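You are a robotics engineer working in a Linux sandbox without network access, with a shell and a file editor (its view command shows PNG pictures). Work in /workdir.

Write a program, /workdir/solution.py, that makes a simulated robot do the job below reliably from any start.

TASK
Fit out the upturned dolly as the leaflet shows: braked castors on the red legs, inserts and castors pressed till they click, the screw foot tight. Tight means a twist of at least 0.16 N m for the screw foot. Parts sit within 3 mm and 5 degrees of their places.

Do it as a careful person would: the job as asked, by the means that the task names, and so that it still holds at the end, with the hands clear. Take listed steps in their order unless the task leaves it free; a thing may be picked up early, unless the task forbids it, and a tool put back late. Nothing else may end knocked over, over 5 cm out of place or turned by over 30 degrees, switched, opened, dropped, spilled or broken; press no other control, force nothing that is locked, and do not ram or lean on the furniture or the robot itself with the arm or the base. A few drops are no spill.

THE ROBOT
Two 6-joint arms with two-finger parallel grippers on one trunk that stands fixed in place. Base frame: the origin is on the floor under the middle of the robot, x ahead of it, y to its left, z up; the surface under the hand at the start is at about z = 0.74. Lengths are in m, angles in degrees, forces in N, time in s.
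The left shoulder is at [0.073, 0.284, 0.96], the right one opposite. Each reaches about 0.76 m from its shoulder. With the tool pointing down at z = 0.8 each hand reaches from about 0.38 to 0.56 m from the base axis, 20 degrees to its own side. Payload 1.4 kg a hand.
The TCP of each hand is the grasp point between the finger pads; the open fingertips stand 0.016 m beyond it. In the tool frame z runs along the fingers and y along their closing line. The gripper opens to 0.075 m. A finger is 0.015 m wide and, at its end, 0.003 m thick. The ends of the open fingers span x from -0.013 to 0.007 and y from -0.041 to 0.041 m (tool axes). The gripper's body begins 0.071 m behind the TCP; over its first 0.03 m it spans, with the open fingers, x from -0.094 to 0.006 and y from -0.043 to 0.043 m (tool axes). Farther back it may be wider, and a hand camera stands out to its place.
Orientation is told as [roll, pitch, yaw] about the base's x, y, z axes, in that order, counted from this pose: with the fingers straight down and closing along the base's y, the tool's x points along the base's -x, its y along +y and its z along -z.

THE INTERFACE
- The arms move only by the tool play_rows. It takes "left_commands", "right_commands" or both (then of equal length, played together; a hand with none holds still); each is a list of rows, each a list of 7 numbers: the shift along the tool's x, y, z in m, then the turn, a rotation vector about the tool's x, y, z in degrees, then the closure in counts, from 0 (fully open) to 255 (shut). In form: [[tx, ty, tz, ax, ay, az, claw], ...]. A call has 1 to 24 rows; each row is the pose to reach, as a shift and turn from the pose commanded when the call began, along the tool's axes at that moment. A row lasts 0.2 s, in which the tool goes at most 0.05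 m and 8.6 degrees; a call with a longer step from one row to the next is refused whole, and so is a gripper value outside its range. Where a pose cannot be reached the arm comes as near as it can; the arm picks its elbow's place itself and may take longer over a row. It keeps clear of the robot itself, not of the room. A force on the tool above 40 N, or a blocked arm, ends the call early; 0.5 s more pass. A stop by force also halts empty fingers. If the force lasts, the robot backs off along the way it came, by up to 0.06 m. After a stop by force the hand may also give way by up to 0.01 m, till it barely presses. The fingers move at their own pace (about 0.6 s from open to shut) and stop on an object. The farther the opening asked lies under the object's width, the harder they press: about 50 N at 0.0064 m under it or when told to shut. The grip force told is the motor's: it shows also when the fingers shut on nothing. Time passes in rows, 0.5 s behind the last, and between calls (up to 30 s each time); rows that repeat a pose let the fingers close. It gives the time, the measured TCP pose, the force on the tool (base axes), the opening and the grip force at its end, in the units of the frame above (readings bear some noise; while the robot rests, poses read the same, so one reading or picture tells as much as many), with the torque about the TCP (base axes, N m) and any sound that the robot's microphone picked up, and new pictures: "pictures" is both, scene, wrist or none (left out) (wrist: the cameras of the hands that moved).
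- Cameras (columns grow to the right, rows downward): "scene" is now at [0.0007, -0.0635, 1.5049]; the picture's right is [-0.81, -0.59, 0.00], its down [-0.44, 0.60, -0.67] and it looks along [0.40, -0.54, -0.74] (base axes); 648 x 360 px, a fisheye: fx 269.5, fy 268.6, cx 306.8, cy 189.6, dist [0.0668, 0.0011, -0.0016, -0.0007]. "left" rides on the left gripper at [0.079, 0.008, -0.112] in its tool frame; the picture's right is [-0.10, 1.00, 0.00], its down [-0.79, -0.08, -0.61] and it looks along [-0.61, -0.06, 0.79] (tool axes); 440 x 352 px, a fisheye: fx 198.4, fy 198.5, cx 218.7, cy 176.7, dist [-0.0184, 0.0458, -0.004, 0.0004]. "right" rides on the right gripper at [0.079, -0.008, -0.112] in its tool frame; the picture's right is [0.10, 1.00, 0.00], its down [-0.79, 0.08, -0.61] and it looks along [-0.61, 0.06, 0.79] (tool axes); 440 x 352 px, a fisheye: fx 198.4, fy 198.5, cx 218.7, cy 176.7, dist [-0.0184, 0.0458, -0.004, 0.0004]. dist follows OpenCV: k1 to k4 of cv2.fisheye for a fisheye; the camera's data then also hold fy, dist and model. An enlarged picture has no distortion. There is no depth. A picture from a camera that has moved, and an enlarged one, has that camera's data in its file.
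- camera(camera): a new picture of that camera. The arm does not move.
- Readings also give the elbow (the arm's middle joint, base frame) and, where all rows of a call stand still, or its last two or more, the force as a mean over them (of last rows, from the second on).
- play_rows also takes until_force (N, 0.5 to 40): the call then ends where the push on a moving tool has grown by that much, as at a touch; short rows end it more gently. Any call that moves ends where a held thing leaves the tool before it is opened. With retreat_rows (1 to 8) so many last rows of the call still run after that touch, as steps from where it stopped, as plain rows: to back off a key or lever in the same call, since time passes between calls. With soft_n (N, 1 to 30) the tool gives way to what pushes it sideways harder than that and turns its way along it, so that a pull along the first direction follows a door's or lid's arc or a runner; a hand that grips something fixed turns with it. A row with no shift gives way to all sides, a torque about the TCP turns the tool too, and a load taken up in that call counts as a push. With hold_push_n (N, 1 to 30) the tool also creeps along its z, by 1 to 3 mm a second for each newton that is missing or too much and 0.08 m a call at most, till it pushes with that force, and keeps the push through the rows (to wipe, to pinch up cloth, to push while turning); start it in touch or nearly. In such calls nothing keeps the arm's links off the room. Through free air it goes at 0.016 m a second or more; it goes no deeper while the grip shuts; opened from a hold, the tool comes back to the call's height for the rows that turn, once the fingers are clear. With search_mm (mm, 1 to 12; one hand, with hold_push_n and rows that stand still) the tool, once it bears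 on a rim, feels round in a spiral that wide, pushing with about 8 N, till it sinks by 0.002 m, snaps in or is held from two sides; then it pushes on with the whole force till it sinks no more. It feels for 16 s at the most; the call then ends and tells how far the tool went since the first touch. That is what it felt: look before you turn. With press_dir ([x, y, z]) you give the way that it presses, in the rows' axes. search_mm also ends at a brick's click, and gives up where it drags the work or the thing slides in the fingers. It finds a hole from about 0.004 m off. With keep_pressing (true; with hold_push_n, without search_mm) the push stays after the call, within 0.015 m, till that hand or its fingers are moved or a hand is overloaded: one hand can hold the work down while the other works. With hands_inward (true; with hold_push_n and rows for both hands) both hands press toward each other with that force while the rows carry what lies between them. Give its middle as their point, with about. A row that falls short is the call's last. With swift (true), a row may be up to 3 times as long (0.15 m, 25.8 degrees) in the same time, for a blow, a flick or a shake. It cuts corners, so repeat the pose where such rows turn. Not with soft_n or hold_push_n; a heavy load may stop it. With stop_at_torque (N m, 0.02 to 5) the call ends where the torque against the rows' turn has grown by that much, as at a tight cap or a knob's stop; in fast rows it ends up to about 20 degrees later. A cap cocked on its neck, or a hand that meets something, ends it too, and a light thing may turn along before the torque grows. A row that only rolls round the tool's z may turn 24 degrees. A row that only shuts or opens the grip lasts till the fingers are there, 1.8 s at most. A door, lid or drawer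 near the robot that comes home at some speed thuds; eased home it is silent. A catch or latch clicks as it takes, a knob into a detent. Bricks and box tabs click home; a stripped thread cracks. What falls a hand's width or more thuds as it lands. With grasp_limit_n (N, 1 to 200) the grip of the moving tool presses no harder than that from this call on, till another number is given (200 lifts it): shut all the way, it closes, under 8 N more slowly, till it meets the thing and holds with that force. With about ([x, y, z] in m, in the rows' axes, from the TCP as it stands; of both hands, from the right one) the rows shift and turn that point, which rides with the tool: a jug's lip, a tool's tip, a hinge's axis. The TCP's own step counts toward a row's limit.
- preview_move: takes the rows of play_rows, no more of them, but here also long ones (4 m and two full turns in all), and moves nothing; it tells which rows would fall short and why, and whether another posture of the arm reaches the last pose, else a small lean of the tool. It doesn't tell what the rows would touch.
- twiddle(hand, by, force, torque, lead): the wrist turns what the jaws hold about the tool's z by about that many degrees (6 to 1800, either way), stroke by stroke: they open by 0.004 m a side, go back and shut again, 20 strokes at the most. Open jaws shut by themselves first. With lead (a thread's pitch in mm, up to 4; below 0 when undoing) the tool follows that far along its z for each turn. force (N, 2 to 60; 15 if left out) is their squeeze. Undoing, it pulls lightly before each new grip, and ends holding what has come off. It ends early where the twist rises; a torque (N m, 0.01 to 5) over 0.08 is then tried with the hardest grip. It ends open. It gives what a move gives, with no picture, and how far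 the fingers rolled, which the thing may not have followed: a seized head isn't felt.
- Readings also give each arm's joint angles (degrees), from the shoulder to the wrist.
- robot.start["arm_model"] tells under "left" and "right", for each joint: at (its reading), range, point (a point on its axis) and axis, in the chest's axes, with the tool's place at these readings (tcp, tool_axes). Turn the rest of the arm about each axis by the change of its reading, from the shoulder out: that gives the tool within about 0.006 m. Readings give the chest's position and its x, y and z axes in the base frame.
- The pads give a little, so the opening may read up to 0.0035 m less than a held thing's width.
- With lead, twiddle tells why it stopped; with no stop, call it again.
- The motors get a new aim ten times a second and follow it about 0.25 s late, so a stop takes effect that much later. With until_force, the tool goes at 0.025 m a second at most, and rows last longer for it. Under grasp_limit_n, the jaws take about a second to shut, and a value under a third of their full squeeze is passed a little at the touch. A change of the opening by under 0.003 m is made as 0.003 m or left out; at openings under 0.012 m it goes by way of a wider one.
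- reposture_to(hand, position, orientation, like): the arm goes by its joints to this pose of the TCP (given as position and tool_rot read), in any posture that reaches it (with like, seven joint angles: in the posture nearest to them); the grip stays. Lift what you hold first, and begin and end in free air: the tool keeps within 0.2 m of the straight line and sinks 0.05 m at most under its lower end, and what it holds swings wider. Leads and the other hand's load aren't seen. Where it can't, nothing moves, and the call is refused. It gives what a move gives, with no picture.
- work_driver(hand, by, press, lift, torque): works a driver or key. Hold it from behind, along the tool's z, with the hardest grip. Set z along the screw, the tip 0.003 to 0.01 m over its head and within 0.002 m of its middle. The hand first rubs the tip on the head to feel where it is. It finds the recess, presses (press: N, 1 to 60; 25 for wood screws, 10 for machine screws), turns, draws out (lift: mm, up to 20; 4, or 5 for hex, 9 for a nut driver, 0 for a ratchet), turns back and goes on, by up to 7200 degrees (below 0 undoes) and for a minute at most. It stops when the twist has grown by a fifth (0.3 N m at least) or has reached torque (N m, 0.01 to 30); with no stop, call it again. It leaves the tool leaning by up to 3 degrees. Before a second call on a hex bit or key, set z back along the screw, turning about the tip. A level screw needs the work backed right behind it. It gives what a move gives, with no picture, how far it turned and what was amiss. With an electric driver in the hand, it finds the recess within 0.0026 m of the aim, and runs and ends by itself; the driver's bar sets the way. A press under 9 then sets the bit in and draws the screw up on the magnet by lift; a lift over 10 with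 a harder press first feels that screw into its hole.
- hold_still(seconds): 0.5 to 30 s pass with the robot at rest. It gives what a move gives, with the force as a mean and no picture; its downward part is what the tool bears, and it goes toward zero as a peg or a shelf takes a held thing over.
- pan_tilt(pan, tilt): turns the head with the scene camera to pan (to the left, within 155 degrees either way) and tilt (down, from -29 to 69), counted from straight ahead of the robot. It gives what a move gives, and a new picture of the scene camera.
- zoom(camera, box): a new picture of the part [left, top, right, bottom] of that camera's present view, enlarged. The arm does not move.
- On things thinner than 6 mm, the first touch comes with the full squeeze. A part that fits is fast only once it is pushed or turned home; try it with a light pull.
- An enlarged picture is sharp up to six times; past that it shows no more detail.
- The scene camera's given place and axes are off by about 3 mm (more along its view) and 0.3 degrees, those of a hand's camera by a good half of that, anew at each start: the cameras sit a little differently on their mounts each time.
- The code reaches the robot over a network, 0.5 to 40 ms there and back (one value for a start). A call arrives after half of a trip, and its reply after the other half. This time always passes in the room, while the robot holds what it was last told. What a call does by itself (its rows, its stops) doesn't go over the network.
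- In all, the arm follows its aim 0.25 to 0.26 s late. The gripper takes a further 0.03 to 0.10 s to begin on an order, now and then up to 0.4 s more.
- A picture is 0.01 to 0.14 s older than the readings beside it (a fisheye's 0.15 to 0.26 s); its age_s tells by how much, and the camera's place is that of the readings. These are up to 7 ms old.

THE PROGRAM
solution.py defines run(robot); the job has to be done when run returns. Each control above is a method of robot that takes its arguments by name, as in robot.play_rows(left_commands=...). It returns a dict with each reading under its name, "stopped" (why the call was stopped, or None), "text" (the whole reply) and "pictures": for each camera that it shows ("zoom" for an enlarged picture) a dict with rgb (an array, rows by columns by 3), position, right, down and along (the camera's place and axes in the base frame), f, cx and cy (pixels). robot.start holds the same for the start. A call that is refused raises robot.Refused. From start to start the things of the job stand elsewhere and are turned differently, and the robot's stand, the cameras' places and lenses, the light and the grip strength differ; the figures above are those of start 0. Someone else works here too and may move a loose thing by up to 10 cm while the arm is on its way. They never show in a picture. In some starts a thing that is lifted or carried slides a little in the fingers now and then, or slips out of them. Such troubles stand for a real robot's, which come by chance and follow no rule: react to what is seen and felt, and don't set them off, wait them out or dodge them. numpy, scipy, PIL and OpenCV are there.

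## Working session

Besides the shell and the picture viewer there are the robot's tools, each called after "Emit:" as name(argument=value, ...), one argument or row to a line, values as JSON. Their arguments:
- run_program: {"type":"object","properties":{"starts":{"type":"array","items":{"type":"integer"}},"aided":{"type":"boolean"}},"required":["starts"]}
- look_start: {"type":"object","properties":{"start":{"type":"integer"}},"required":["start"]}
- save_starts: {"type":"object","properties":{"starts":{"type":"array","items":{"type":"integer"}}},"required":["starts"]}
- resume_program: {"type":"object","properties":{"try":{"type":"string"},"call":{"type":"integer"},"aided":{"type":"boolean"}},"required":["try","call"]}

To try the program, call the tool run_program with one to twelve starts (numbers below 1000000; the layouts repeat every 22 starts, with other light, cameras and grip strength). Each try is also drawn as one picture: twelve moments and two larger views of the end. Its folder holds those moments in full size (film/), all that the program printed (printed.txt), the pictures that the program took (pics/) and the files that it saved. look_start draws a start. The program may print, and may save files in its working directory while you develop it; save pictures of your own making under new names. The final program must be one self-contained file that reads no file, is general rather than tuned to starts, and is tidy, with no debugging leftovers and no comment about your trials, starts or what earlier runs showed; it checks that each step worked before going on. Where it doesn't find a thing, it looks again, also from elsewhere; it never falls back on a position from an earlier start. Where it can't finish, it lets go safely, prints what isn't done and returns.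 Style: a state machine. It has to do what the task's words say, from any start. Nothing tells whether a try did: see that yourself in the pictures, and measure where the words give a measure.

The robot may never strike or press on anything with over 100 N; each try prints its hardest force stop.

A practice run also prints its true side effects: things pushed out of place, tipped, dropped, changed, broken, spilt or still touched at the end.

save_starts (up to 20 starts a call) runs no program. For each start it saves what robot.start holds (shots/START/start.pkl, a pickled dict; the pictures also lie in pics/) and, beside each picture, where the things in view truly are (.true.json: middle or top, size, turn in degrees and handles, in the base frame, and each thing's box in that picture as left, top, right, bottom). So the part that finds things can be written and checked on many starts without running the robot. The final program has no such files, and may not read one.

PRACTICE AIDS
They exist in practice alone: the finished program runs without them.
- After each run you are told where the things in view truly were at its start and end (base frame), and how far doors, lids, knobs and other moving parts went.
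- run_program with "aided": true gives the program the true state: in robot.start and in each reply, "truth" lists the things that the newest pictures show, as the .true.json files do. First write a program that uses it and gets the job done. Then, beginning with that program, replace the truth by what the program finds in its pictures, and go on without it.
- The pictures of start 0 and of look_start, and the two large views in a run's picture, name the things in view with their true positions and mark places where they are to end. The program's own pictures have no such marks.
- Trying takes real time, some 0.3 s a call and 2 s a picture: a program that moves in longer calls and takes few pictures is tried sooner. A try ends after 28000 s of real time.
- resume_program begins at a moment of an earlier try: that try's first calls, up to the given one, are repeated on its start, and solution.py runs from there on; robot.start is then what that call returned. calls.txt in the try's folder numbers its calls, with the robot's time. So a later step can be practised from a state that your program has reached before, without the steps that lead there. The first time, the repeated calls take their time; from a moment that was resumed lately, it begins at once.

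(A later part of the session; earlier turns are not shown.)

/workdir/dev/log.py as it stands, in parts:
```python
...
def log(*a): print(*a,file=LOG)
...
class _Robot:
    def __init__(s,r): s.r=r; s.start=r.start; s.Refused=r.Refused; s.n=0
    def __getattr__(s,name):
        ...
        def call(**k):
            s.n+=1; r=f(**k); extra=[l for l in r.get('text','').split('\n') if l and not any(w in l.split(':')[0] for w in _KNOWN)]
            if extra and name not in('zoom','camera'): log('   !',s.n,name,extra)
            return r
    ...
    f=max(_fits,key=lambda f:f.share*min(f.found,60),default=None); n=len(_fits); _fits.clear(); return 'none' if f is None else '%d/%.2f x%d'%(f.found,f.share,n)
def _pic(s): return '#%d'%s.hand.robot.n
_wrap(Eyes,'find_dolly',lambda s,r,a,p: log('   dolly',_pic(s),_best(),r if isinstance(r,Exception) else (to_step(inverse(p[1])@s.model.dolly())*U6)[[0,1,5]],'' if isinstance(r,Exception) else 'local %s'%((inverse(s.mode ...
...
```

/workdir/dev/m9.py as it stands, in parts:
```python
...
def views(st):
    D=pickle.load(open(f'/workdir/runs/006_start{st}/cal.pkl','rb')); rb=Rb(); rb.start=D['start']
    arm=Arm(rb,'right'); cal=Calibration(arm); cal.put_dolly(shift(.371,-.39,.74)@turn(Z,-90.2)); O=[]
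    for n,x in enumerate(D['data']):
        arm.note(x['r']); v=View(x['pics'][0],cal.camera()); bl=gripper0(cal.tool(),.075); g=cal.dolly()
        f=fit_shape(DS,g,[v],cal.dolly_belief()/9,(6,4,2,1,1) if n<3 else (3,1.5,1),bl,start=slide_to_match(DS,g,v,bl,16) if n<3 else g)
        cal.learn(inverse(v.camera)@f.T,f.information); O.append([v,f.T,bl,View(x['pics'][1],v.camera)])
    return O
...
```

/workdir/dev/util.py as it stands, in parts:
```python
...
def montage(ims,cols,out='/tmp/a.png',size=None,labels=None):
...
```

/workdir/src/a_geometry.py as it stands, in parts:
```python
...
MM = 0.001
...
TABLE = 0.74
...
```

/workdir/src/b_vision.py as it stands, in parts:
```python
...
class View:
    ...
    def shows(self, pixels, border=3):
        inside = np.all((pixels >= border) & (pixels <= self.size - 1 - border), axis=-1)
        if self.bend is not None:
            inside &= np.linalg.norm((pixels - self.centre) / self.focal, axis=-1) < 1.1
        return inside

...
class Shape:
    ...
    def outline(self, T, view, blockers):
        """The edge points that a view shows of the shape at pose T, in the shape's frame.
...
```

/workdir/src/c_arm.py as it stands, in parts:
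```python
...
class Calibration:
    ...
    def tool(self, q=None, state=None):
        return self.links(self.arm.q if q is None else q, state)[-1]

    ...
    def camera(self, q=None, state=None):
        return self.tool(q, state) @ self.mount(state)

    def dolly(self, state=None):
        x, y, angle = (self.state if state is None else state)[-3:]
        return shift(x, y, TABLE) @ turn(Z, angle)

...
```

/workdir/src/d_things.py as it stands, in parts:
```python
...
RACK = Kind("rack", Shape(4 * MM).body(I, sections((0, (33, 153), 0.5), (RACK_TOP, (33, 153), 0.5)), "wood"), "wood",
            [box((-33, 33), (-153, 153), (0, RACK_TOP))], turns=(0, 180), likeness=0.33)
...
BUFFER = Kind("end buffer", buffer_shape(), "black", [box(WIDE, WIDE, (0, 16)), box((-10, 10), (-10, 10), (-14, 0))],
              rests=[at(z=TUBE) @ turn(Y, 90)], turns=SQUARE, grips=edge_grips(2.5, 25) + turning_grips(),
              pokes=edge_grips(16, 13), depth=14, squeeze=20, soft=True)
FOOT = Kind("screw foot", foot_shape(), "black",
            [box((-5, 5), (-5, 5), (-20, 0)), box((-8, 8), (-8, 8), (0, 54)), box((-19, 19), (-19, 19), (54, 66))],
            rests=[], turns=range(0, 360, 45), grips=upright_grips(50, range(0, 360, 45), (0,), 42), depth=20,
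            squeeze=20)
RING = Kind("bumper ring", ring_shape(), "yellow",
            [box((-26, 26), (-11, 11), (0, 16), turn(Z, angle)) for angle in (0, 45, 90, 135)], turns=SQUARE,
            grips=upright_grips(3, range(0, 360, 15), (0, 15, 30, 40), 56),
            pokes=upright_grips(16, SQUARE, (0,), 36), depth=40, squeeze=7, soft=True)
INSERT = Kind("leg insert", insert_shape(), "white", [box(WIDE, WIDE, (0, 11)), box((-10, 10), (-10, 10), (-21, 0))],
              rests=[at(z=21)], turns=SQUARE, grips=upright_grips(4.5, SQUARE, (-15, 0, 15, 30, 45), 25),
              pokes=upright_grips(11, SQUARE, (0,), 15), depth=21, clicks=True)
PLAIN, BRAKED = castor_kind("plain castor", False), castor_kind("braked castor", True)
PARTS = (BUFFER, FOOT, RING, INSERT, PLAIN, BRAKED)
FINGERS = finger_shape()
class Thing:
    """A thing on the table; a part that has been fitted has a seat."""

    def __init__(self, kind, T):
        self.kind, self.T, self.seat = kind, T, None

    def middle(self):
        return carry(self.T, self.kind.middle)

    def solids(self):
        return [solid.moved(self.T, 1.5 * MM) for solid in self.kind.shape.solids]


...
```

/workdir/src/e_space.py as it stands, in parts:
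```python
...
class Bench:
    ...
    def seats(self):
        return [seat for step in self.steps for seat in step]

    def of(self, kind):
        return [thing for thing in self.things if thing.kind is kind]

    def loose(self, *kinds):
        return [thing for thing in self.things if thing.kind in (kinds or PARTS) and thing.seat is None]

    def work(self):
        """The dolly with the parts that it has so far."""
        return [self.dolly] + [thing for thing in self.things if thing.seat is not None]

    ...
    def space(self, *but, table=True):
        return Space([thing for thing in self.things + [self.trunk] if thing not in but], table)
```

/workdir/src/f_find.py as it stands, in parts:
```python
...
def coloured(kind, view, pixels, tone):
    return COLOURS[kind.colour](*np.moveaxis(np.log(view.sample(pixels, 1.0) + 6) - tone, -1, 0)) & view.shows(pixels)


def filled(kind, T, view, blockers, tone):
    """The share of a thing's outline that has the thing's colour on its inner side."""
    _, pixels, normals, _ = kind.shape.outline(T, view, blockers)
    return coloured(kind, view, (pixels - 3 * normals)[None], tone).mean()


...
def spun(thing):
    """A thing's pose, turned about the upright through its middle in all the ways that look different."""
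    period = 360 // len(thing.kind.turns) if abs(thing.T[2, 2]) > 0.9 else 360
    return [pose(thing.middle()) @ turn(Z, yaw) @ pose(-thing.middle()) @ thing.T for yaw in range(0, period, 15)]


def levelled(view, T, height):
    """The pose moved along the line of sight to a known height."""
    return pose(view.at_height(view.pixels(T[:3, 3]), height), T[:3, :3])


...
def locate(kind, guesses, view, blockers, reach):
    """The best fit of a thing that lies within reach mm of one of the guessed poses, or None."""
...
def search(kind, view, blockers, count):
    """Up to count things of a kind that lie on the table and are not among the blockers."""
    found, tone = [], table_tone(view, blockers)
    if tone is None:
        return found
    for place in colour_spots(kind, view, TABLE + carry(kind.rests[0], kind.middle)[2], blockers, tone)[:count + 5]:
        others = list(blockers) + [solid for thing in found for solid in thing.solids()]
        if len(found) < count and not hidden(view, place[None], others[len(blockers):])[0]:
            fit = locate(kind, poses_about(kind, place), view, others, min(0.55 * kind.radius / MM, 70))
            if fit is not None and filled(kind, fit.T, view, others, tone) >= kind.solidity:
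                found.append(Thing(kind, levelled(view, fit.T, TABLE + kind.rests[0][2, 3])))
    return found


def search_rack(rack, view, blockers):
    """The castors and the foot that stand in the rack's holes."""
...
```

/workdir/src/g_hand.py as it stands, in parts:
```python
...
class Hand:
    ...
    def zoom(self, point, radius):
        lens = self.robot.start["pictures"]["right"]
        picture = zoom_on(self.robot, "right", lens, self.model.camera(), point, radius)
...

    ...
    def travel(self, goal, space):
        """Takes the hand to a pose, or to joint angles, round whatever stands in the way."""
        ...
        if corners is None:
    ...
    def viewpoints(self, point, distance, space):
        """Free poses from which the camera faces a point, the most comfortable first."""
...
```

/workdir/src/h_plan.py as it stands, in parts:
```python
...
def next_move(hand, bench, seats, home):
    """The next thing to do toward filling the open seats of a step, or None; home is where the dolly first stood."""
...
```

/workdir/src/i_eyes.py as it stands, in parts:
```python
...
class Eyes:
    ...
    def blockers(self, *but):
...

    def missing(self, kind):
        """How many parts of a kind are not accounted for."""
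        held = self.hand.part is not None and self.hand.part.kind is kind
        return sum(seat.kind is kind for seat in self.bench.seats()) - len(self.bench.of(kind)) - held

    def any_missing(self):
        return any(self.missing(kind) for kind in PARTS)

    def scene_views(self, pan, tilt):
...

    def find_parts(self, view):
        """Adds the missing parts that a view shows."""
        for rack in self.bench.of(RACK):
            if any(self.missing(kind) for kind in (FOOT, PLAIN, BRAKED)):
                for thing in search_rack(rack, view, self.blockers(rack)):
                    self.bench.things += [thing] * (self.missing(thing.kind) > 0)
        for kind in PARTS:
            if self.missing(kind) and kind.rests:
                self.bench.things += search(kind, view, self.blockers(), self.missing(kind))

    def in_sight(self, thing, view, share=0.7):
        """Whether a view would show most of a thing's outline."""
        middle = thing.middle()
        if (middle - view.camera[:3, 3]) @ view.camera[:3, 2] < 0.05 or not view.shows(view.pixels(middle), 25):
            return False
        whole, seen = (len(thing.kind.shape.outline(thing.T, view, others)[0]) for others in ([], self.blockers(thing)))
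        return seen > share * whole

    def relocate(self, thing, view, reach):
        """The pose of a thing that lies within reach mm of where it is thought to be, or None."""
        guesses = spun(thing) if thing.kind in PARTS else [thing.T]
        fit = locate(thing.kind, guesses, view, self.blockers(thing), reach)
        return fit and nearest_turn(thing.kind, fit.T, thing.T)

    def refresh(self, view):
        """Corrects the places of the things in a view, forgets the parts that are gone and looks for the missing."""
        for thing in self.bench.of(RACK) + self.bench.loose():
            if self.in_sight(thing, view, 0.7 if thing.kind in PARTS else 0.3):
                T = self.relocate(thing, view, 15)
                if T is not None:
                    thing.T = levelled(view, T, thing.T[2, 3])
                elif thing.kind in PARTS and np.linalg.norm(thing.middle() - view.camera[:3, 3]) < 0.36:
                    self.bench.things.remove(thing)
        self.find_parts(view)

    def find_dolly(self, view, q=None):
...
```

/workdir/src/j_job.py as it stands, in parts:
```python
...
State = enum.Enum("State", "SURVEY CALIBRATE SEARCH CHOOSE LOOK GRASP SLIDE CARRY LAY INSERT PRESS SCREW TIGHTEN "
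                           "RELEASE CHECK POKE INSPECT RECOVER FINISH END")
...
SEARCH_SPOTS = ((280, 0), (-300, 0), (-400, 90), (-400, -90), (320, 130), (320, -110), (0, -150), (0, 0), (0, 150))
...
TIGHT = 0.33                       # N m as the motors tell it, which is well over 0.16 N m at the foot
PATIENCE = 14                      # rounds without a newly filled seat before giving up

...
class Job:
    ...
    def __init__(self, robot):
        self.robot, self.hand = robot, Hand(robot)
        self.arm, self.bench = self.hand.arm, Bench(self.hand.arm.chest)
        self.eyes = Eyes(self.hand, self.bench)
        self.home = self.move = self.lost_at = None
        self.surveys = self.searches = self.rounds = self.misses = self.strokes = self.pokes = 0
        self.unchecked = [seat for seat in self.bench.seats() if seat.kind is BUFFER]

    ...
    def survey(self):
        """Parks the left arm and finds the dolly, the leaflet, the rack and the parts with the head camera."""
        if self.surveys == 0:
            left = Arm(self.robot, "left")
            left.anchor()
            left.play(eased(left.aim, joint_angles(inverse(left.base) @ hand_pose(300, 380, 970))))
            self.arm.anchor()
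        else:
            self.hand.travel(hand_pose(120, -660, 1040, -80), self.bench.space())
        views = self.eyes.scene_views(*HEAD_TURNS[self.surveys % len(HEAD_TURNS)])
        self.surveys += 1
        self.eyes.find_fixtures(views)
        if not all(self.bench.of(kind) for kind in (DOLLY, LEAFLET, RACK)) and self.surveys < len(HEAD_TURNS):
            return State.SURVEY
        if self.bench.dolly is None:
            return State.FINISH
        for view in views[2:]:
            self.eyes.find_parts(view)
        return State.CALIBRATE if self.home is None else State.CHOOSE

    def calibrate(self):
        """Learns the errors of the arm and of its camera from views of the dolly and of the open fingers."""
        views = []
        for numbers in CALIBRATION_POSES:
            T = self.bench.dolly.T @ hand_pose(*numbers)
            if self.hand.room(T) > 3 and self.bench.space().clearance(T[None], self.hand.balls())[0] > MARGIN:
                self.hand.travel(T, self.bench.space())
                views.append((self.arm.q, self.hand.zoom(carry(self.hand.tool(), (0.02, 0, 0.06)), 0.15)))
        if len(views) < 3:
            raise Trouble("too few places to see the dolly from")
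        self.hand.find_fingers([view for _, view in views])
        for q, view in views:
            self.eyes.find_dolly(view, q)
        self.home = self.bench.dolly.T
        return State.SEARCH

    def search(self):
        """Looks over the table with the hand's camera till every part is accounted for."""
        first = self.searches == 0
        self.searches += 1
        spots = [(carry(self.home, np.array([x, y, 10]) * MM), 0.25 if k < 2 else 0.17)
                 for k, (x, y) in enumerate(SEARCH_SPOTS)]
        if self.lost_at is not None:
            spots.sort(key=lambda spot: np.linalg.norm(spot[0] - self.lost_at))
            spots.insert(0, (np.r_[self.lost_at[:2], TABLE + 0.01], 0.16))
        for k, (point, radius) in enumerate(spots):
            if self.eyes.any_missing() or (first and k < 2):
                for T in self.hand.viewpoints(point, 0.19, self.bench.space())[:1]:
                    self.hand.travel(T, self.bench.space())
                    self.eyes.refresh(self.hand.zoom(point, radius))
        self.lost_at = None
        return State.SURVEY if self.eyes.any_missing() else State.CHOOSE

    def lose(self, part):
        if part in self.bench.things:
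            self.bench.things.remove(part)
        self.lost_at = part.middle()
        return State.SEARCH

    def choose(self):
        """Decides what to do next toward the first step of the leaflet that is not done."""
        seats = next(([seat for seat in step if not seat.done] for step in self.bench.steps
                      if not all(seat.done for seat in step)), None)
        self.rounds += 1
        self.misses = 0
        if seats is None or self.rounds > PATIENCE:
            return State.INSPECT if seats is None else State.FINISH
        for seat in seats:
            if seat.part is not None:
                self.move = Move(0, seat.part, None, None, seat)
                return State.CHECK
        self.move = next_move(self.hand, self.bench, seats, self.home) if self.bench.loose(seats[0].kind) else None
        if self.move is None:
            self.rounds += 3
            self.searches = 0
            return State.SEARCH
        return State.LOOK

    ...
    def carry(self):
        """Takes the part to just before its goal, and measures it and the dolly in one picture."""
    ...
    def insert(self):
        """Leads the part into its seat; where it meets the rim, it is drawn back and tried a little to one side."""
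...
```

```bash
cd /workdir && cat > dev/ed.py <<'E'
def sub(f,a,b):
    f='/workdir/'+f
    s=open(f).read(); assert s.count(a)==1,(f,a[:80],s.count(a)); open(f,'w').write(s.replace(a,b))
E
cd dev && python - <<'E'
from ed import sub
f='src/f_find.py'
sub(f,'''def filled(kind, T, view, blockers, tone):
    """The share of a thing's outline that has the thing's colour on its inner side."""
    _, pixels, normals, _ = kind.shape.outline(T, view, blockers)
    return coloured(kind, view, (pixels - 3 * normals)[None], tone).mean()
''','''def convincing(kind, fit, view, tone):
    """Whether a fit has found most of a part's whole outline, with the part's colour inside it."""
    _, pixels, normals, _ = kind.shape.outline(fit.T, view, [])
    filled = coloured(kind, view, (pixels - 3 * normals)[None], tone).mean()
    return fit.found > max(0.66 * len(pixels), 75) and filled >= kind.solidity
''')
sub(f,"fit is not None and filled(kind, fit.T, view, others, tone) >= kind.solidity:","fit is not None and (kind not in PARTS or convincing(kind, fit, view, tone)):")
f='src/d_things.py'
sub(f,"depth=14, squeeze=20, soft=True)","depth=14, squeeze=20, soft=True, solidity=0.75)")
sub(f,"depth=40, squeeze=7, soft=True)","depth=40, squeeze=7, soft=True, solidity=0.6)")
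sub(f,"depth=21, clicks=True)","depth=21, clicks=True, solidity=0.25)")
sub(f,"PARTS = (BUFFER, FOOT, RING, INSERT, PLAIN, BRAKED)","PARTS = (FOOT, PLAIN, BRAKED, RING, INSERT, BUFFER)")
sub(f,'''    """A thing on the table; a part that has been fitted has a seat."""

    def __init__(self, kind, T):
        self.kind, self.T, self.seat = kind, T, None
''','''    """A thing on the table; a part that has been fitted has a seat. It is sure once the hand's camera has seen it."""

    def __init__(self, kind, T):
        self.kind, self.T, self.seat, self.sure = kind, T, None, False
''')
f='src/i_eyes.py'
sub(f,'''    def missing(self, kind):
        """How many parts of a kind are not accounted for."""
        held = self.hand.part is not None and self.hand.part.kind is kind
        return sum(seat.kind is kind for seat in self.bench.seats()) - len(self.bench.of(kind)) - held

    def any_missing(self):
        return any(self.missing(kind) for kind in PARTS)
''','''    def missing(self, kind):
        """How many parts of a kind are not surely accounted for."""
        known = sum(thing.kind is kind and thing.sure for thing in self.bench.things + [self.hand.part] if thing)
        return sum(seat.kind is kind for seat in self.bench.seats()) - known

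    def any_missing(self):
        return any(self.missing(kind) for kind in PARTS)
''')
sub(f,'''    def find_parts(self, view):
        """Adds the missing parts that a view shows."""
        for rack in self.bench.of(RACK):
            if any(self.missing(kind) for kind in (FOOT, PLAIN, BRAKED)):
                for thing in search_rack(rack, view, self.blockers(rack)):
                    self.bench.things += [thing] * (self.missing(thing.kind) > 0)
        for kind in PARTS:
            if self.missing(kind) and kind.rests:
                self.bench.things += search(kind, view, self.blockers(), self.missing(kind))
''','''    def find_parts(self, view, sure):
        """Adds the missing parts that a view shows."""
        for rack in self.bench.of(RACK):
            if any(self.missing(kind) for kind in (FOOT, PLAIN, BRAKED)):
                self.add(search_rack(rack, view, self.blockers(rack)), sure)
        for kind in PARTS:
            if self.missing(kind) and kind.rests:
                self.add(search(kind, view, self.blockers(), self.missing(kind)), sure)

    def add(self, parts, sure):
        for part in parts:
            if self.missing(part.kind):
                part.sure = sure
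                self.bench.things.append(part)
        self.bench.forget(part for part in self.bench.loose() if not part.sure and not self.missing(part.kind))
''')
sub(f,'''        for thing in self.bench.of(RACK) + self.bench.loose():
            if self.in_sight(thing, view, 0.7 if thing.kind in PARTS else 0.3):
                T = self.relocate(thing, view, 15)
                if T is not None:
                    thing.T = levelled(view, T, thing.T[2, 3])
                elif thing.kind in PARTS and np.linalg.norm(thing.middle() - view.camera[:3, 3]) < 0.36:
                    self.bench.things.remove(thing)
        self.find_parts(view)
''','''        for part in self.bench.loose():
            if self.in_sight(part, view):
                T = self.relocate(part, view, 15)
                if T is not None:
                    part.T, part.sure = levelled(view, T, part.T[2, 3]), True
                elif np.linalg.norm(part.middle() - view.camera[:3, 3]) < 0.36:
                    self.bench.forget([part])
        self.find_parts(view, True)
''')
sub(f,'''    def in_sight(self, thing, view, share=0.7):''','''    def in_sight(self, thing, view):''')
sub(f,"return seen > share * whole","return seen > 0.7 * whole")
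sub(f,'''        guesses = spun(thing) if thing.kind in PARTS else [thing.T]
        fit = locate(thing.kind, guesses, view, self.blockers(thing), reach)''','''        fit = locate(thing.kind, spun(thing), view, self.blockers(thing), reach)''')
sub('src/e_space.py','''    def work(self):''','''    def forget(self, things):
        gone = list(things)
        self.things = [thing for thing in self.things if thing not in gone]

    def work(self):''')
f='src/j_job.py'
sub(f,'''        for view in views[2:]:
            self.eyes.find_parts(view)
        return State.CALIBRATE if self.home is None else State.CHOOSE''','''        for view in views[2:]:
            self.eyes.find_parts(view, False)
        return State.CALIBRATE if self.home is None else State.SEARCH''')
s=open('../'+f).read()
a=s.index('    def search(self):'); b=s.index('    def choose(self):')
s=s[:a]+'''    def search(self):
        """Looks with the hand's camera at every doubtful part, and over the table till none is missing."""
        doubtful = [part for part in self.bench.loose() if not part.sure]
        if not self.eyes.any_missing():
            return State.CHOOSE
        if doubtful:
            part = min(doubtful, key=lambda other: np.linalg.norm(other.middle() - self.hand.tool()[:3, 3]))
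            self.look_over(part.middle(), 0.2)
            part.sure = True
        elif self.spots:
            self.look_over(self.spots.pop(0), 0.17)
        elif self.surveys < SURVEYS and self.eyes.any_missing():
            self.plan_search(self.hand.tool()[:3, 3])
            return State.SURVEY
        else:
            return State.CHOOSE
        return State.SEARCH

    def look_over(self, point, radius):
        for T in self.hand.viewpoints(point, 0.19, self.bench.space())[:1]:
            self.hand.travel(T, self.bench.space())
            self.eyes.refresh(self.hand.zoom(point, radius))

    def plan_search(self, near):
        spots = [carry(self.home, np.array([x, y, 10]) * MM) for x, y in SEARCH_SPOTS]
        self.spots = sorted(spots, key=lambda spot: np.linalg.norm(spot - near))

    def lose(self, *parts):
        """Forgets where some parts are, to search for them from there outward."""
        self.bench.forget(parts)
        self.plan_search(parts[0].middle())
        self.spots.insert(0, np.r_[parts[0].middle()[:2], TABLE + 0.01])
        return State.SEARCH

'''+s[b:]
open('../'+f,'w').write(s)
sub(f,'''        self.home = self.bench.dolly.T
        return State.SEARCH''','''        self.home = self.bench.dolly.T
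        self.plan_search(carry(self.home, X))
        return State.SEARCH''')
sub(f,'''        self.move = next_move(self.hand, self.bench, seats, self.home) if self.bench.loose(seats[0].kind) else None
        if self.move is None:
            self.rounds += 3
            self.searches = 0
            return State.SEARCH
        return State.LOOK''','''        parts = self.bench.loose(seats[0].kind)
        if not parts:
            return State.FINISH
        self.move = next_move(self.hand, self.bench, seats, self.home)
        if self.move is None:
            self.rounds += 3
            return self.lose(*parts)
        return State.LOOK''')
sub(f,'''        self.home = self.move = self.lost_at = None
        self.surveys = self.searches = self.rounds''','''        self.home, self.move, self.spots = None, None, []
        self.surveys = self.rounds''')
sub(f,"PATIENCE = 14 ","SURVEYS = 6                        # most looks with the head camera\nPATIENCE = 14 ")
sub(f,"self.bench.things.remove(part)\n        hand.part","self.bench.forget([part])\n        hand.part")
sub('dev/log.py',"def _pic(s): return '#%d'%s.hand.robot.n","def _pic(s): return '#%d'%s.hand.robot.p")
sub('dev/log.py',"s.Refused=r.Refused; s.n=0","s.Refused=r.Refused; s.n=0; s.p=0")
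sub('dev/log.py',"s.n+=1; r=f(**k);","s.n+=1; r=f(**k); s.p+=name=='zoom';")
E
cd ..; dev/build.sh log.py
```

```text
2147 solution.py
```

Emit:
run_program(
  starts=[1,2,3],
)

```text
start 1: the program ran to its end; ended at 493 s after 296 calls; force stops 0; side effects: dolly frame is still touched; picture: runs/029_start1/film.png
truly, at the start (base frame, m): end buffer middle [0.246, -0.753, 0.752], turned -110.0 degrees; bumper ring middle [0.236, -0.017, 0.748], turned -85.0 degrees; end buffer middle [0.301, -0.751, 0.752], turned 83.0 degrees; bumper ring middle [0.317, 0.023, 0.748], turned -83.0 degrees; end buffer middle [0.469, -0.767, 0.752], turned -92.0 degrees; bumper ring middle [0.424, 0.024, 0.748], turned -108.0 degrees; end buffer middle [0.475, -0.719, 0.752], turned 83.0 degrees; bumper ring middle [0.538, -0.011, 0.748], turned -83.0 degrees; leg insert middle [0.216, -0.692, 0.756], turned -112.0 degrees; plain castor middle [0.296, -0.13, 0.792], turned -87.0 degrees; leg insert middle [0.294, -0.626, 0.756], turned -125.0 degrees; plain castor middle [0.482, -0.122, 0.792], turned -87.0 degrees; leg insert middle [0.477, -0.652, 0.756], turned -99.0 degrees; braked castor middle [0.359, -0.131, 0.792], turned -87.0 degrees; leg insert middle [0.378, -0.71, 0.756], turned -59.0 degrees; braked castor middle [0.544, -0.122, 0.792], turned -87.0 degrees
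truly, at the end (base frame, m): end buffer middle [0.246, -0.753, 0.752], turned -110.0 degrees; bumper ring middle [0.236, -0.017, 0.748], turned -85.0 degrees; end buffer middle [0.343, -0.556, 0.752], turned 33.0 degrees; bumper ring middle [0.317, 0.023, 0.748], turned -83.0 degrees; end buffer middle [0.469, -0.767, 0.752], turned -92.0 degrees; bumper ring middle [0.424, 0.024, 0.748], turned -108.0 degrees; end buffer middle [0.475, -0.719, 0.752], turned 83.0 degrees; bumper ring middle [0.538, -0.011, 0.748], turned -83.0 degrees; leg insert middle [0.216, -0.692, 0.756], turned -112.0 degrees; plain castor middle [0.296, -0.13, 0.792], turned -87.0 degrees; leg insert middle [0.294, -0.626, 0.756], turned -125.0 degrees; plain castor middle [0.482, -0.122, 0.792], turned -87.0 degrees; leg insert middle [0.477, -0.652, 0.756], turned -99.0 degrees; braked castor middle [0.359, -0.131, 0.792], turned -87.0 degrees; leg insert middle [0.378, -0.71, 0.756], turned -59.0 degrees; braked castor middle [0.544, -0.122, 0.792], turned -87.0 degrees
carry: the end buffer does not show between the fingers
carry: the end buffer does not show between the fingers
carry: the end buffer does not show between the fingers
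grasp: the fingers do not get round the end buffer
grasp: the fingers do not get round the end buffer
carry: the dolly is not where it was
carry: the dolly is not where it was
Not done: end buffer at the red corner 1, end buffer at the red corner 2, end buffer at the blue corner 1, end buffer at the blue corner 2, screw foot at the middle boss, bumper ring at the blue corner 1, bumper ring at the blue corner 2, bumper ring at the red corner 1, bumper ring at the red corner 2, leg insert at the blue corner 1, leg insert at the blue corner 2, leg insert at the red corner 1, leg insert at the red corner 2, plain castor at the blue corner 1, plain castor at the blue corner 2, braked castor at the red corner 1, braked castor at the red corner 2

start 2: the program crashed; ended at 615 s after 331 calls; force stops 0; side effects: none; picture: runs/029_start2/film.png
truly, at the start (base frame, m): end buffer middle [0.249, -0.729, 0.752], turned -96.0 degrees; bumper ring middle [0.235, 0.015, 0.748], turned -83.0 degrees; end buffer middle [0.313, -0.713, 0.752], turned 75.0 degrees; bumper ring middle [0.324, 0.003, 0.748], turned -114.0 degrees; end buffer middle [0.375, -0.769, 0.752], turned -115.0 degrees; bumper ring middle [0.424, -0.021, 0.748], turned -90.0 degrees; end buffer middle [0.545, -0.721, 0.752], turned 54.0 degrees; bumper ring middle [0.56, -0.035, 0.748], turned -94.0 degrees; leg insert middle [0.378, -0.704, 0.756], turned -80.0 degrees; plain castor middle [0.258, -0.165, 0.792], turned -83.0 degrees; leg insert middle [0.293, -0.655, 0.756], turned -108.0 degrees; plain castor middle [0.443, -0.142, 0.792], turned -83.0 degrees; leg insert middle [0.381, -0.608, 0.756], turned -67.0 degrees; braked castor middle [0.32, -0.161, 0.792],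 turned -83.0 degrees; leg insert middle [0.446, -0.669, 0.756], turned -81.0 degrees; braked castor middle [0.505, -0.137, 0.792], turned -83.0 degrees
truly, at the end (base frame, m): bumper ring middle [0.235, 0.015, 0.748], turned -83.0 degrees; end buffer middle [0.263, -0.575, 0.752], turned 86.0 degrees; bumper ring middle [0.324, 0.003, 0.748], turned -114.0 degrees; end buffer middle [0.323, -0.604, 0.752], turned -119.0 degrees; bumper ring middle [0.424, -0.021, 0.748], turned -90.0 degrees; end buffer middle [0.545, -0.721, 0.752], turned 54.0 degrees; bumper ring middle [0.56, -0.035, 0.748], turned -94.0 degrees; leg insert middle [0.378, -0.704, 0.756], turned -80.0 degrees; plain castor middle [0.258, -0.165, 0.792], turned -83.0 degrees; leg insert middle [0.293, -0.655, 0.756], turned -108.0 degrees; plain castor middle [0.443, -0.142, 0.792], turned -83.0 degrees; leg insert middle [0.381, -0.608, 0.756], turned -67.0 degrees; braked castor middle [0.32, -0.161, 0.792], turned -83.0 degrees; leg insert middle [0.446, -0.669, 0.756], turned -81.0 degrees; braked castor middle [0.505, -0.137, 0.792], turned -83.0 degrees; screw foot middle [0.38, -0.139, 0.795], turned -173.0 degrees
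survey: a pose is out of reach
insert: the dolly is not where it was
insert: the dolly is not where it was
insert: the dolly is not where it was
insert: the dolly is not where it was
survey: a pose is out of reach
survey: a pose is out of reach
Traceback (most recent call last):
  File "solution.py", line 2147, in run
    J.run()
    ~~~~~^^
  File "solution.py", line 1700, in run
    state = self.step(state)
  File "solution.py", line 2139, in _logged
    return _step(s,state)
  File "solution.py", line 1704, in step
    return getattr(self, state.name.lower())()
           ~~~~~~~~~~~~~~~~~~~~~~~~~~~~~~~~~^^
  File "solution.py", line 1798, in choose
    self.move = next_move(self.hand, self.bench, seats, self.home)
                ~~~~~~~~~^^^^^^^^^^^^^^^^^^^^^^^^^^^^^^^^^^^^^^^^^
  File "solution.py", line 1500, in next_move
    goal = room_needed(hand, bench, seats, home)
  File "solution.py", line 1482, in room_needed
    if not in_the_way(bench, bench.dolly.T, bench.of(LEAFLET) + bench.of(RACK)):
           ~~~~~~~~~~^^^^^^^^^^^^^^^^^^^^^^^^^^^^^^^^^^^^^^^^^^^^^^^^^^^^^^^^^^
  File "solution.py", line 1490, in in_the_way
    way = np.array([bench.dolly.T] + list(line_between(bench.dolly.T, goal, 0.01))) @ inverse(bench.dolly.T)
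                                          ~~~~~~~~~~~~^^^^^^^^^^^^^^^^^^^^^^^^^^^
  File "solution.py", line 1128, in line_between
    move = to_step(inverse(A) @ B)
  File "solution.py", line 50, in to_step
    return np.r_[T[:3, 3], Rotation.from_matrix(T[:3, :3]).as_rotvec()]
                           ~~~~~~~~~~~~~~~~~~~~^^^^^^^^^^^
  File "scipy/spatial/transform/_rotation.pyx", line 1143, in scipy.spatial.transform._rotation.Rotation.from_matrix
ValueError: Non-positive determinant (left-handed or null coordinate frame) in rotation matrix 0: [[2.17e+19 7.80e+17 2.08e+18]
 [7.80e+17 2.80e+16 7.46e+16]
 [2.08e+18 7.46e+16 1.99e+17]].

start 3: the program ran to its end; ended at 687 s after 314 calls; force stops 0; side effects: none; picture: runs/029_start3/film.png
truly, at the start (base frame, m): end buffer middle [0.228, -0.708, 0.752], turned -70.0 degrees; bumper ring middle [0.249, 0.014, 0.748], turned -92.0 degrees; end buffer middle [0.343, -0.787, 0.752], turned 73.0 degrees; bumper ring middle [0.333, 0.02, 0.748], turned -81.0 degrees; end buffer middle [0.345, -0.717, 0.752], turned -112.0 degrees; bumper ring middle [0.429, 0.012, 0.748], turned -92.0 degrees; end buffer middle [0.445, -0.73, 0.752], turned 116.0 degrees; bumper ring middle [0.582, -0.11, 0.748], turned -111.0 degrees; leg insert middle [0.291, -0.611, 0.756], turned -120.0 degrees; plain castor middle [0.242, -0.144, 0.792], turned -85.0 degrees; leg insert middle [0.221, -0.634, 0.756], turned -70.0 degrees; plain castor middle [0.427, -0.128, 0.792], turned -85.0 degrees; leg insert middle [0.354, -0.653, 0.756], turned -111.0 degrees; braked castor middle [0.304, -0.142, 0.792], turned -85.0 degrees; leg insert middle [0.483, -0.656, 0.756], turned -80.0 degrees; braked castor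 middle [0.489, -0.126, 0.792], turned -85.0 degrees
truly, at the end (base frame, m): end buffer middle [0.455, -0.593, 0.752], turned 89.0 degrees; bumper ring middle [0.249, 0.014, 0.748], turned -92.0 degrees; end buffer middle [0.359, -0.04, 0.752], turned -178.0 degrees; bumper ring middle [0.333, 0.02, 0.748], turned -81.0 degrees; end buffer middle [0.345, -0.717, 0.752], turned -112.0 degrees; bumper ring middle [0.429, 0.012, 0.748], turned -92.0 degrees; end buffer middle [0.275, -0.589, 0.752], turned 89.0 degrees; bumper ring middle [0.582, -0.11, 0.748], turned -111.0 degrees; leg insert middle [0.347, -0.563, 0.756], turned -180.0 degrees; plain castor middle [0.242, -0.144, 0.792], turned -85.0 degrees; leg insert middle [0.221, -0.634, 0.756], turned -70.0 degrees; plain castor middle [0.427, -0.128, 0.792], turned -85.0 degrees; leg insert middle [0.354, -0.653, 0.756], turned -111.0 degrees; braked castor middle [0.304, -0.142, 0.792], turned -85.0 degrees; leg insert middle [0.483, -0.656, 0.756], turned -80.0 degrees; braked castor middle [0.489, -0.126, 0.792], turned -85.0 degrees
survey: a pose is out of reach
Not done: end buffer at the blue corner 1, end buffer at the blue corner 2, screw foot at the middle boss, bumper ring at the blue corner 1, bumper ring at the blue corner 2, bumper ring at the red corner 1, bumper ring at the red corner 2, leg insert at the blue corner 1, leg insert at the blue corner 2, leg insert at the red corner 1, leg insert at the red corner 2, plain castor at the blue corner 1, plain castor at the blue corner 2, braked castor at the red corner 1, braked castor at the red corner 2
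```

```bash
cd /workdir; cat runs/029_start1/log.txt | cut -c1-170 | head -150
```

```text
SURVEY t=0 call=0 
   parts #3 missing [1, 2, 2, 4, 4, 4]
   parts #3 missing [1, 2, 2, 4, 4, 4]
CALIBRATE t=4 call=7 
   dolly #8 723/0.89 x3 [ 0.1   0.08 -0.03] local [-0.   -0.01 -0.03]
   dolly #8 649/0.77 x1 [-0.45  0.2   0.02] local [-0.27  0.15  0.29]
   dolly #8 572/0.83 x1 [-0.29 -0.14 -0.13] local [ 0.04 -0.19  0.13]
   dolly #8 580/0.71 x1 [-0.2   0.08 -0.01] local [-0.15 -0.2   0.19]
   dolly #8 617/0.79 x1 [-0.02 -0.18  0.1 ] local [-0.3   0.04 -0.02]
SEARCH t=38 call=19 
   reloc #9 screw foot [ 0.42 -0.12] 145/0.88 x3 [ 1.4  3.1 -3.8  1.1]
   reloc #9 braked castor [ 0.36 -0.13] 224/0.86 x4 [-0.7  3.4 -2.3  1.2]
   reloc #9 plain castor [ 0.3  -0.13] 170/0.68 x4 [-1.7  2.5  1.9  0.5]
   reloc #9 bumper ring [ 0.54 -0.01] 238/0.95 x4 [ 3.1  5.9 -4.6  6.1]
   reloc #9 bumper ring [0.42 0.02] 231/0.96 x4 [ 1.7  7.  -4.5  1.5]
   reloc #9 bumper ring [0.32 0.02] 246/0.95 x4 [-0.9  5.8 -2.2  1.8]
   reloc #9 bumper ring [ 0.24 -0.02] 274/0.99 x4 [-2.2  5.1 -1.4  0.2]
   parts #9 missing [0, 1, 1, 0, 4, 4]
SEARCH t=42 call=21 
   reloc #10 braked castor [ 0.54 -0.12] 216/0.80 x4 [ 1.6  1.  -3.8  0.9]
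   reloc #10 plain castor [ 0.48 -0.12] 205/0.92 x4 [ 0.1  0.5 -1.5  0.4]
   reloc #10 screw foot [ 0.42 -0.11] 120/0.79 x3 [ 0.9 -1.2 -2.2  0.7]
   reloc #10 braked castor [ 0.36 -0.13] 204/0.74 x4 [ 0.5 -1.1 -1.3  0.2]
   reloc #10 bumper ring [ 0.54 -0.01] 240/0.95 x4 [ 3.3  0.5 -5.1  6.5]
   reloc #10 bumper ring [0.42 0.03] 250/0.97 x4 [ 1.2  0.4 -3.7  1.8]
   parts #10 missing [0, 0, 0, 0, 4, 4]
SEARCH t=49 call=23 
   reloc #11 leg insert [ 0.3  -0.63] 170/0.98 x4 [ 1.5 -3.6 -2.8  2.3]
   reloc #11 end buffer [ 0.48 -0.72] 127/0.99 x4 [ 4.5 -5.9 -2.   1.1]
   reloc #11 end buffer [ 0.47 -0.77] 127/1.00 x4 [ 4.7 -7.3 -2.2  1.2]
   parts #11 missing [0, 0, 0, 0, 1, 0]
SEARCH t=59 call=26 
   reloc #12 leg insert [ 0.48 -0.65] 154/0.85 x4 [ 4.1 -1.2 -2.2  1.5]
   reloc #12 end buffer [ 0.48 -0.72] 131/0.98 x4 [ 1.4  2.3 -1.5  0.1]
   reloc #12 end buffer [ 0.47 -0.77] 133/1.00 x4 [ 1.4  1.9 -1.8  0.1]
   reloc #12 leg insert [ 0.38 -0.71] 180/0.95 x4 [ 0.5  1.  -2.6  1.1]
   parts #12 missing [0, 0, 0, 0, 0, 0]
SEARCH t=64 call=28 
CHOOSE t=64 call=28 
LOOK t=64 call=28 end buffer[ 0.3  -0.76] -> red corner 2 cost 35 lean 10
   reloc #13 end buffer [ 0.3  -0.76] 145/0.95 x4 [-0.5 -0.   3.6  0.1]
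GRASP t=72 call=31 
   settle [ 0.76 -1.31  1.32]
CARRY t=85 call=38 
   load #14 114/0.84 x1  [2.   0.17 1.  ] [-0.88 -0.88 -0.86] w 22.4
   dolly #14 66/0.82 x1 [0.39 0.15 0.05] local [ 0.34  0.08 -0.42]
INSERT t=88 call=40 
   dolly #15 97/0.83 x1 [-0.16  0.01 -0.16] local [-0.52  0.25  1.36]
   settle [ 0.59  1.06 -1.62]
   feed to 6 gap 14.7 [ 3.  -3.8  0.5]
   feed to 21 gap 21.7 [-3.   3.2  0.5]
CARRY t=100 call=48 
   load #16 118/0.87 x1  [-0.03 -0.08  0.12] [-0.21 -0.38 -0.02] w 22.4
   dolly #16 65/0.86 x1 [0.03 0.08 0.03] local [ 0.41 -0.2  -0.26]
INSERT t=102 call=50 
   dolly #17 94/0.80 x1 [ 0.11 -0.22 -0.21] local [-0.1  -0.48  1.78]
   settle [-0.55  0.09 -0.35]
   feed to 6 gap 15.0 [ 4.8 -4.9 -0.7]
   feed to 21 gap 19.2 [ 1.2 -1.   1.4]
CARRY t=115 call=58 
   load #18 115/0.84 x1  [ 0.03 -0.02 -0.03] [ 0.1  -0.11  0.  ] w 22.4
   dolly #18 65/0.87 x1 [0.17 0.25 0.03] local [ 0.53  0.16 -0.24]
INSERT t=116 call=60 
   dolly #19 96/0.91 x1 [-0.51  0.09 -0.07] local [-0.93 -0.14  1.54]
   settle [-0.25  0.68 -0.13]
   feed to 6 gap 15.5 [ 0.3 -1.1 -0.2]
   feed to 21 gap 18.8 [ 8.1 -5.4  0.2]
CARRY t=129 call=68 
   load #20 116/0.85 x1  [-0.   -0.06 -0.05] [-0.27 -0.34  0.14] w 22.4
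   dolly #20 67/0.87 x1 [ 0.72 -0.   -0.12] local [ 1.5  -0.45 -0.11]
INSERT t=130 call=70 
   dolly #21 96/0.80 x1 [-0.71  0.26  0.02] local [-1.14  0.16  0.76]
   settle [-0.48 -0.45 -1.43]
   feed to 6 gap 15.4 [ 8.4 -5.9 -0.1]
   feed to 21 gap 18.4 [ 7.5 -5.8  0.2]
CARRY t=144 call=78 
   load #22 113/0.83 x1  [ 0.01 -0.05  0.11] [-0.12 -0.06  0.03] w 22.4
   dolly #22 67/0.87 x1 [ 0.56  0.03 -0.08] local [ 1.38 -0.48 -0.39]
INSERT t=145 call=80 
   dolly #23 100/0.86 x1 [-0.63  0.08  0.01] local [-0.9  -0.37  0.95]
   settle [ 1.81 -0.53  1.25]
   feed to 6 gap 12.2 [ 2.9 -3.1 -0.8]
   feed to 21 gap 16.1 [-2.8  4.1 -0.3]
CARRY t=158 call=88 
   load #24 105/0.79 x1  [-0.07  0.    1.28] [ 0.04 -0.47  0.1 ] w 22.4
   dolly #24 68/0.87 x1 [ 3.01 -3.41 -0.67] local [ 0.11 -0.12  0.21]
INSERT t=159 call=90 
   dolly #25 94/0.80 x1 [-1.31  0.35 -0.27] local [-0.55 -0.73  0.59]
   settle [ 0.13  0.42 -1.72]
   feed to 6 gap 14.9 [-8.   4.2  2.2]
   feed to 21 gap 21.0 [-5.1  5.9  0.5]
CARRY t=172 call=98 
   load #26 106/0.80 x1  [-0.12  0.03  0.35] [ 0.19 -1.2  -0.04] w 22.4
   dolly #26 66/0.84 x1 [ 0.56  0.08 -0.02] local [ 1.31 -0.56 -0.24]
INSERT t=174 call=100 
   dolly #27 81/0.69 x1 [-0.31  0.2  -0.23] local [-0.14 -0.86  2.32]
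   settle [0.5  0.04 0.84]
   feed to 6 gap 13.8 [ 6.6 -5.7  0.7]
   feed to 21 gap 20.6 [-5.   3.3  0.1]
CARRY t=187 call=108 
   load #28 107/0.80 x1  [-0.05 -0.03  0.19] [-0.05 -1.23  0.35] w 22.4
   dolly #28 68/0.85 x1 [0.1  0.16 0.09] local [ 0.9  -0.51 -0.51]
INSERT t=188 call=110 
   dolly #29 80/0.68 x1 [-0.55  0.09 -0.19] local [-0.54 -1.13  2.79]
   settle [-0.72 -0.41 -0.77]
   feed to 6 gap 10.7 [ 3.4 -3.6 -1.8]
   feed to 21 gap 21.3 [ 6.5 -5.4 -1.1]
CARRY t=201 call=118 
   load #30 113/0.87 x1  [-0.12 -0.06  0.27] [ 0.44 -2.07  0.07] w 22.4
   dolly #30 70/0.86 x1 [0.05 0.07 0.09] local [ 1.08 -0.98 -0.43]
INSERT t=202 call=120 
   dolly #31 73/0.62 x2 [-0.4   0.23 -0.33] local [-1.2   0.29  2.84]
   settle [-0.19 -0.05 -0.61]
   feed to 6 gap 13.6 [ 4.6 -4.6 -0.8]
   feed to 21 gap 21.6 [-7.9  6.8  1.2]
CARRY t=216 call=128 
   load #32 124/0.95 x1  [ 0.24  0.01 -0.54] [-0.42 -0.44  0.48] w 22.4
LAY t=223 call=131 
CHOOSE t=230 call=136 
LOOK t=230 call=136 end buffer[ 0.35 -0.56] -> red corner 2 cost 20 lean 10
   reloc #33 end buffer [ 0.35 -0.56] 148/0.95 x4 [-0.4 -0.5 -0.6  0.3]
GRASP t=233 call=138 
   settle [-0.48  0.46 -0.33]
CARRY t=243 call=143 
   load #34 109/0.90 x1  [-0.06  0.19  0.85] [ 0.09 -1.2   0.89] w 22.4
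   dolly #34 64/0.82 x1 [-0.37  0.4   0.23] local [ 0.8  -0.44 -1.42]
INSERT t=248 call=145 
   dolly #35 94/0.77 x1 [0.04 0.1  0.09] local [ 0.17 -0.56  0.81]
   settle [-0.26 -0.03 -0.69]
   feed to 6 gap 10.9 [ 4.5 -3.8 -1.1]
   feed to 21 gap 13.2 [-5.3  4.7  0.9]
CARRY t=261 call=153 
   load #36 51/0.42 x8 the end buffer does not show between the fingers [0. 0. 0.] [0. 0. 0.] w 22.4
>>> carry: the end buffer does not show between the fingers
RECOVER t=262 call=155 
CARRY t=268 call=159 
   load #37 61/0.64 x8  [-1.96 -0.26  3.91] [  0.17 -21.02  -0.75] w 22.4
   load #38 94/0.68 x1  [-0.25  0.14  0.83] [-1.35  2.51  0.34] w 22.4
LAY t=275 call=163 
CHOOSE t=283 call=168 
LOOK t=283 call=168 end buffer[ 0.37 -0.57] -> red corner 2 cost 0 lean 0
   reloc #39 end buffer [ 0.37 -0.57] 96/0.60 x4 [-0.5 -0.1 -0.8  0.2]
GRASP t=285 call=170 
   settle [ 0.32 -0.39  0.18]
CARRY t=295 call=175 
   load #40 66/0.76 x8  [-3.01 -0.03  6.81] [-0.43 21.01  0.54] w 22.8
   load #41 62/0.71 x1  [ 0.    0.09 -0.11] [-0.07 -0.59  0.13] w 22.8
LAY t=306 call=179 
CHOOSE t=313 call=184 
LOOK t=313 call=184 end buffer[ 0.34 -0.56] -> red corner 2 cost 20 lean 10
```

```bash
cd /workdir/dev; cat >> util.py <<'E'
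import glob as _g
def zooms(run):
    return [None]+sorted(_g.glob(f'/workdir/runs/{run}/pics/*_zoom.png'),key=lambda f:int(f.split('/')[-1].split('_')[0]))
E
cat > show.py <<'E'
import sys,os
from util import *
Zs=zooms(sys.argv[1]); ns=[int(a) for a in sys.argv[2:]]
if os.path.exists('/tmp/a.png'): os.remove('/tmp/a.png')
ims=[(255*(np.array(Image.open(Zs[n]).convert('RGB'))/255.)**.7).astype(np.uint8) for n in ns]
montage(ims,3 if len(ns)>4 or len(ns)==3 else 2,size=500 if len(ns)>4 or len(ns)==3 else 640,labels=ns)
E
python show.py 029_start1 13 14 15 17 25 31
```

```text
(no output)
```

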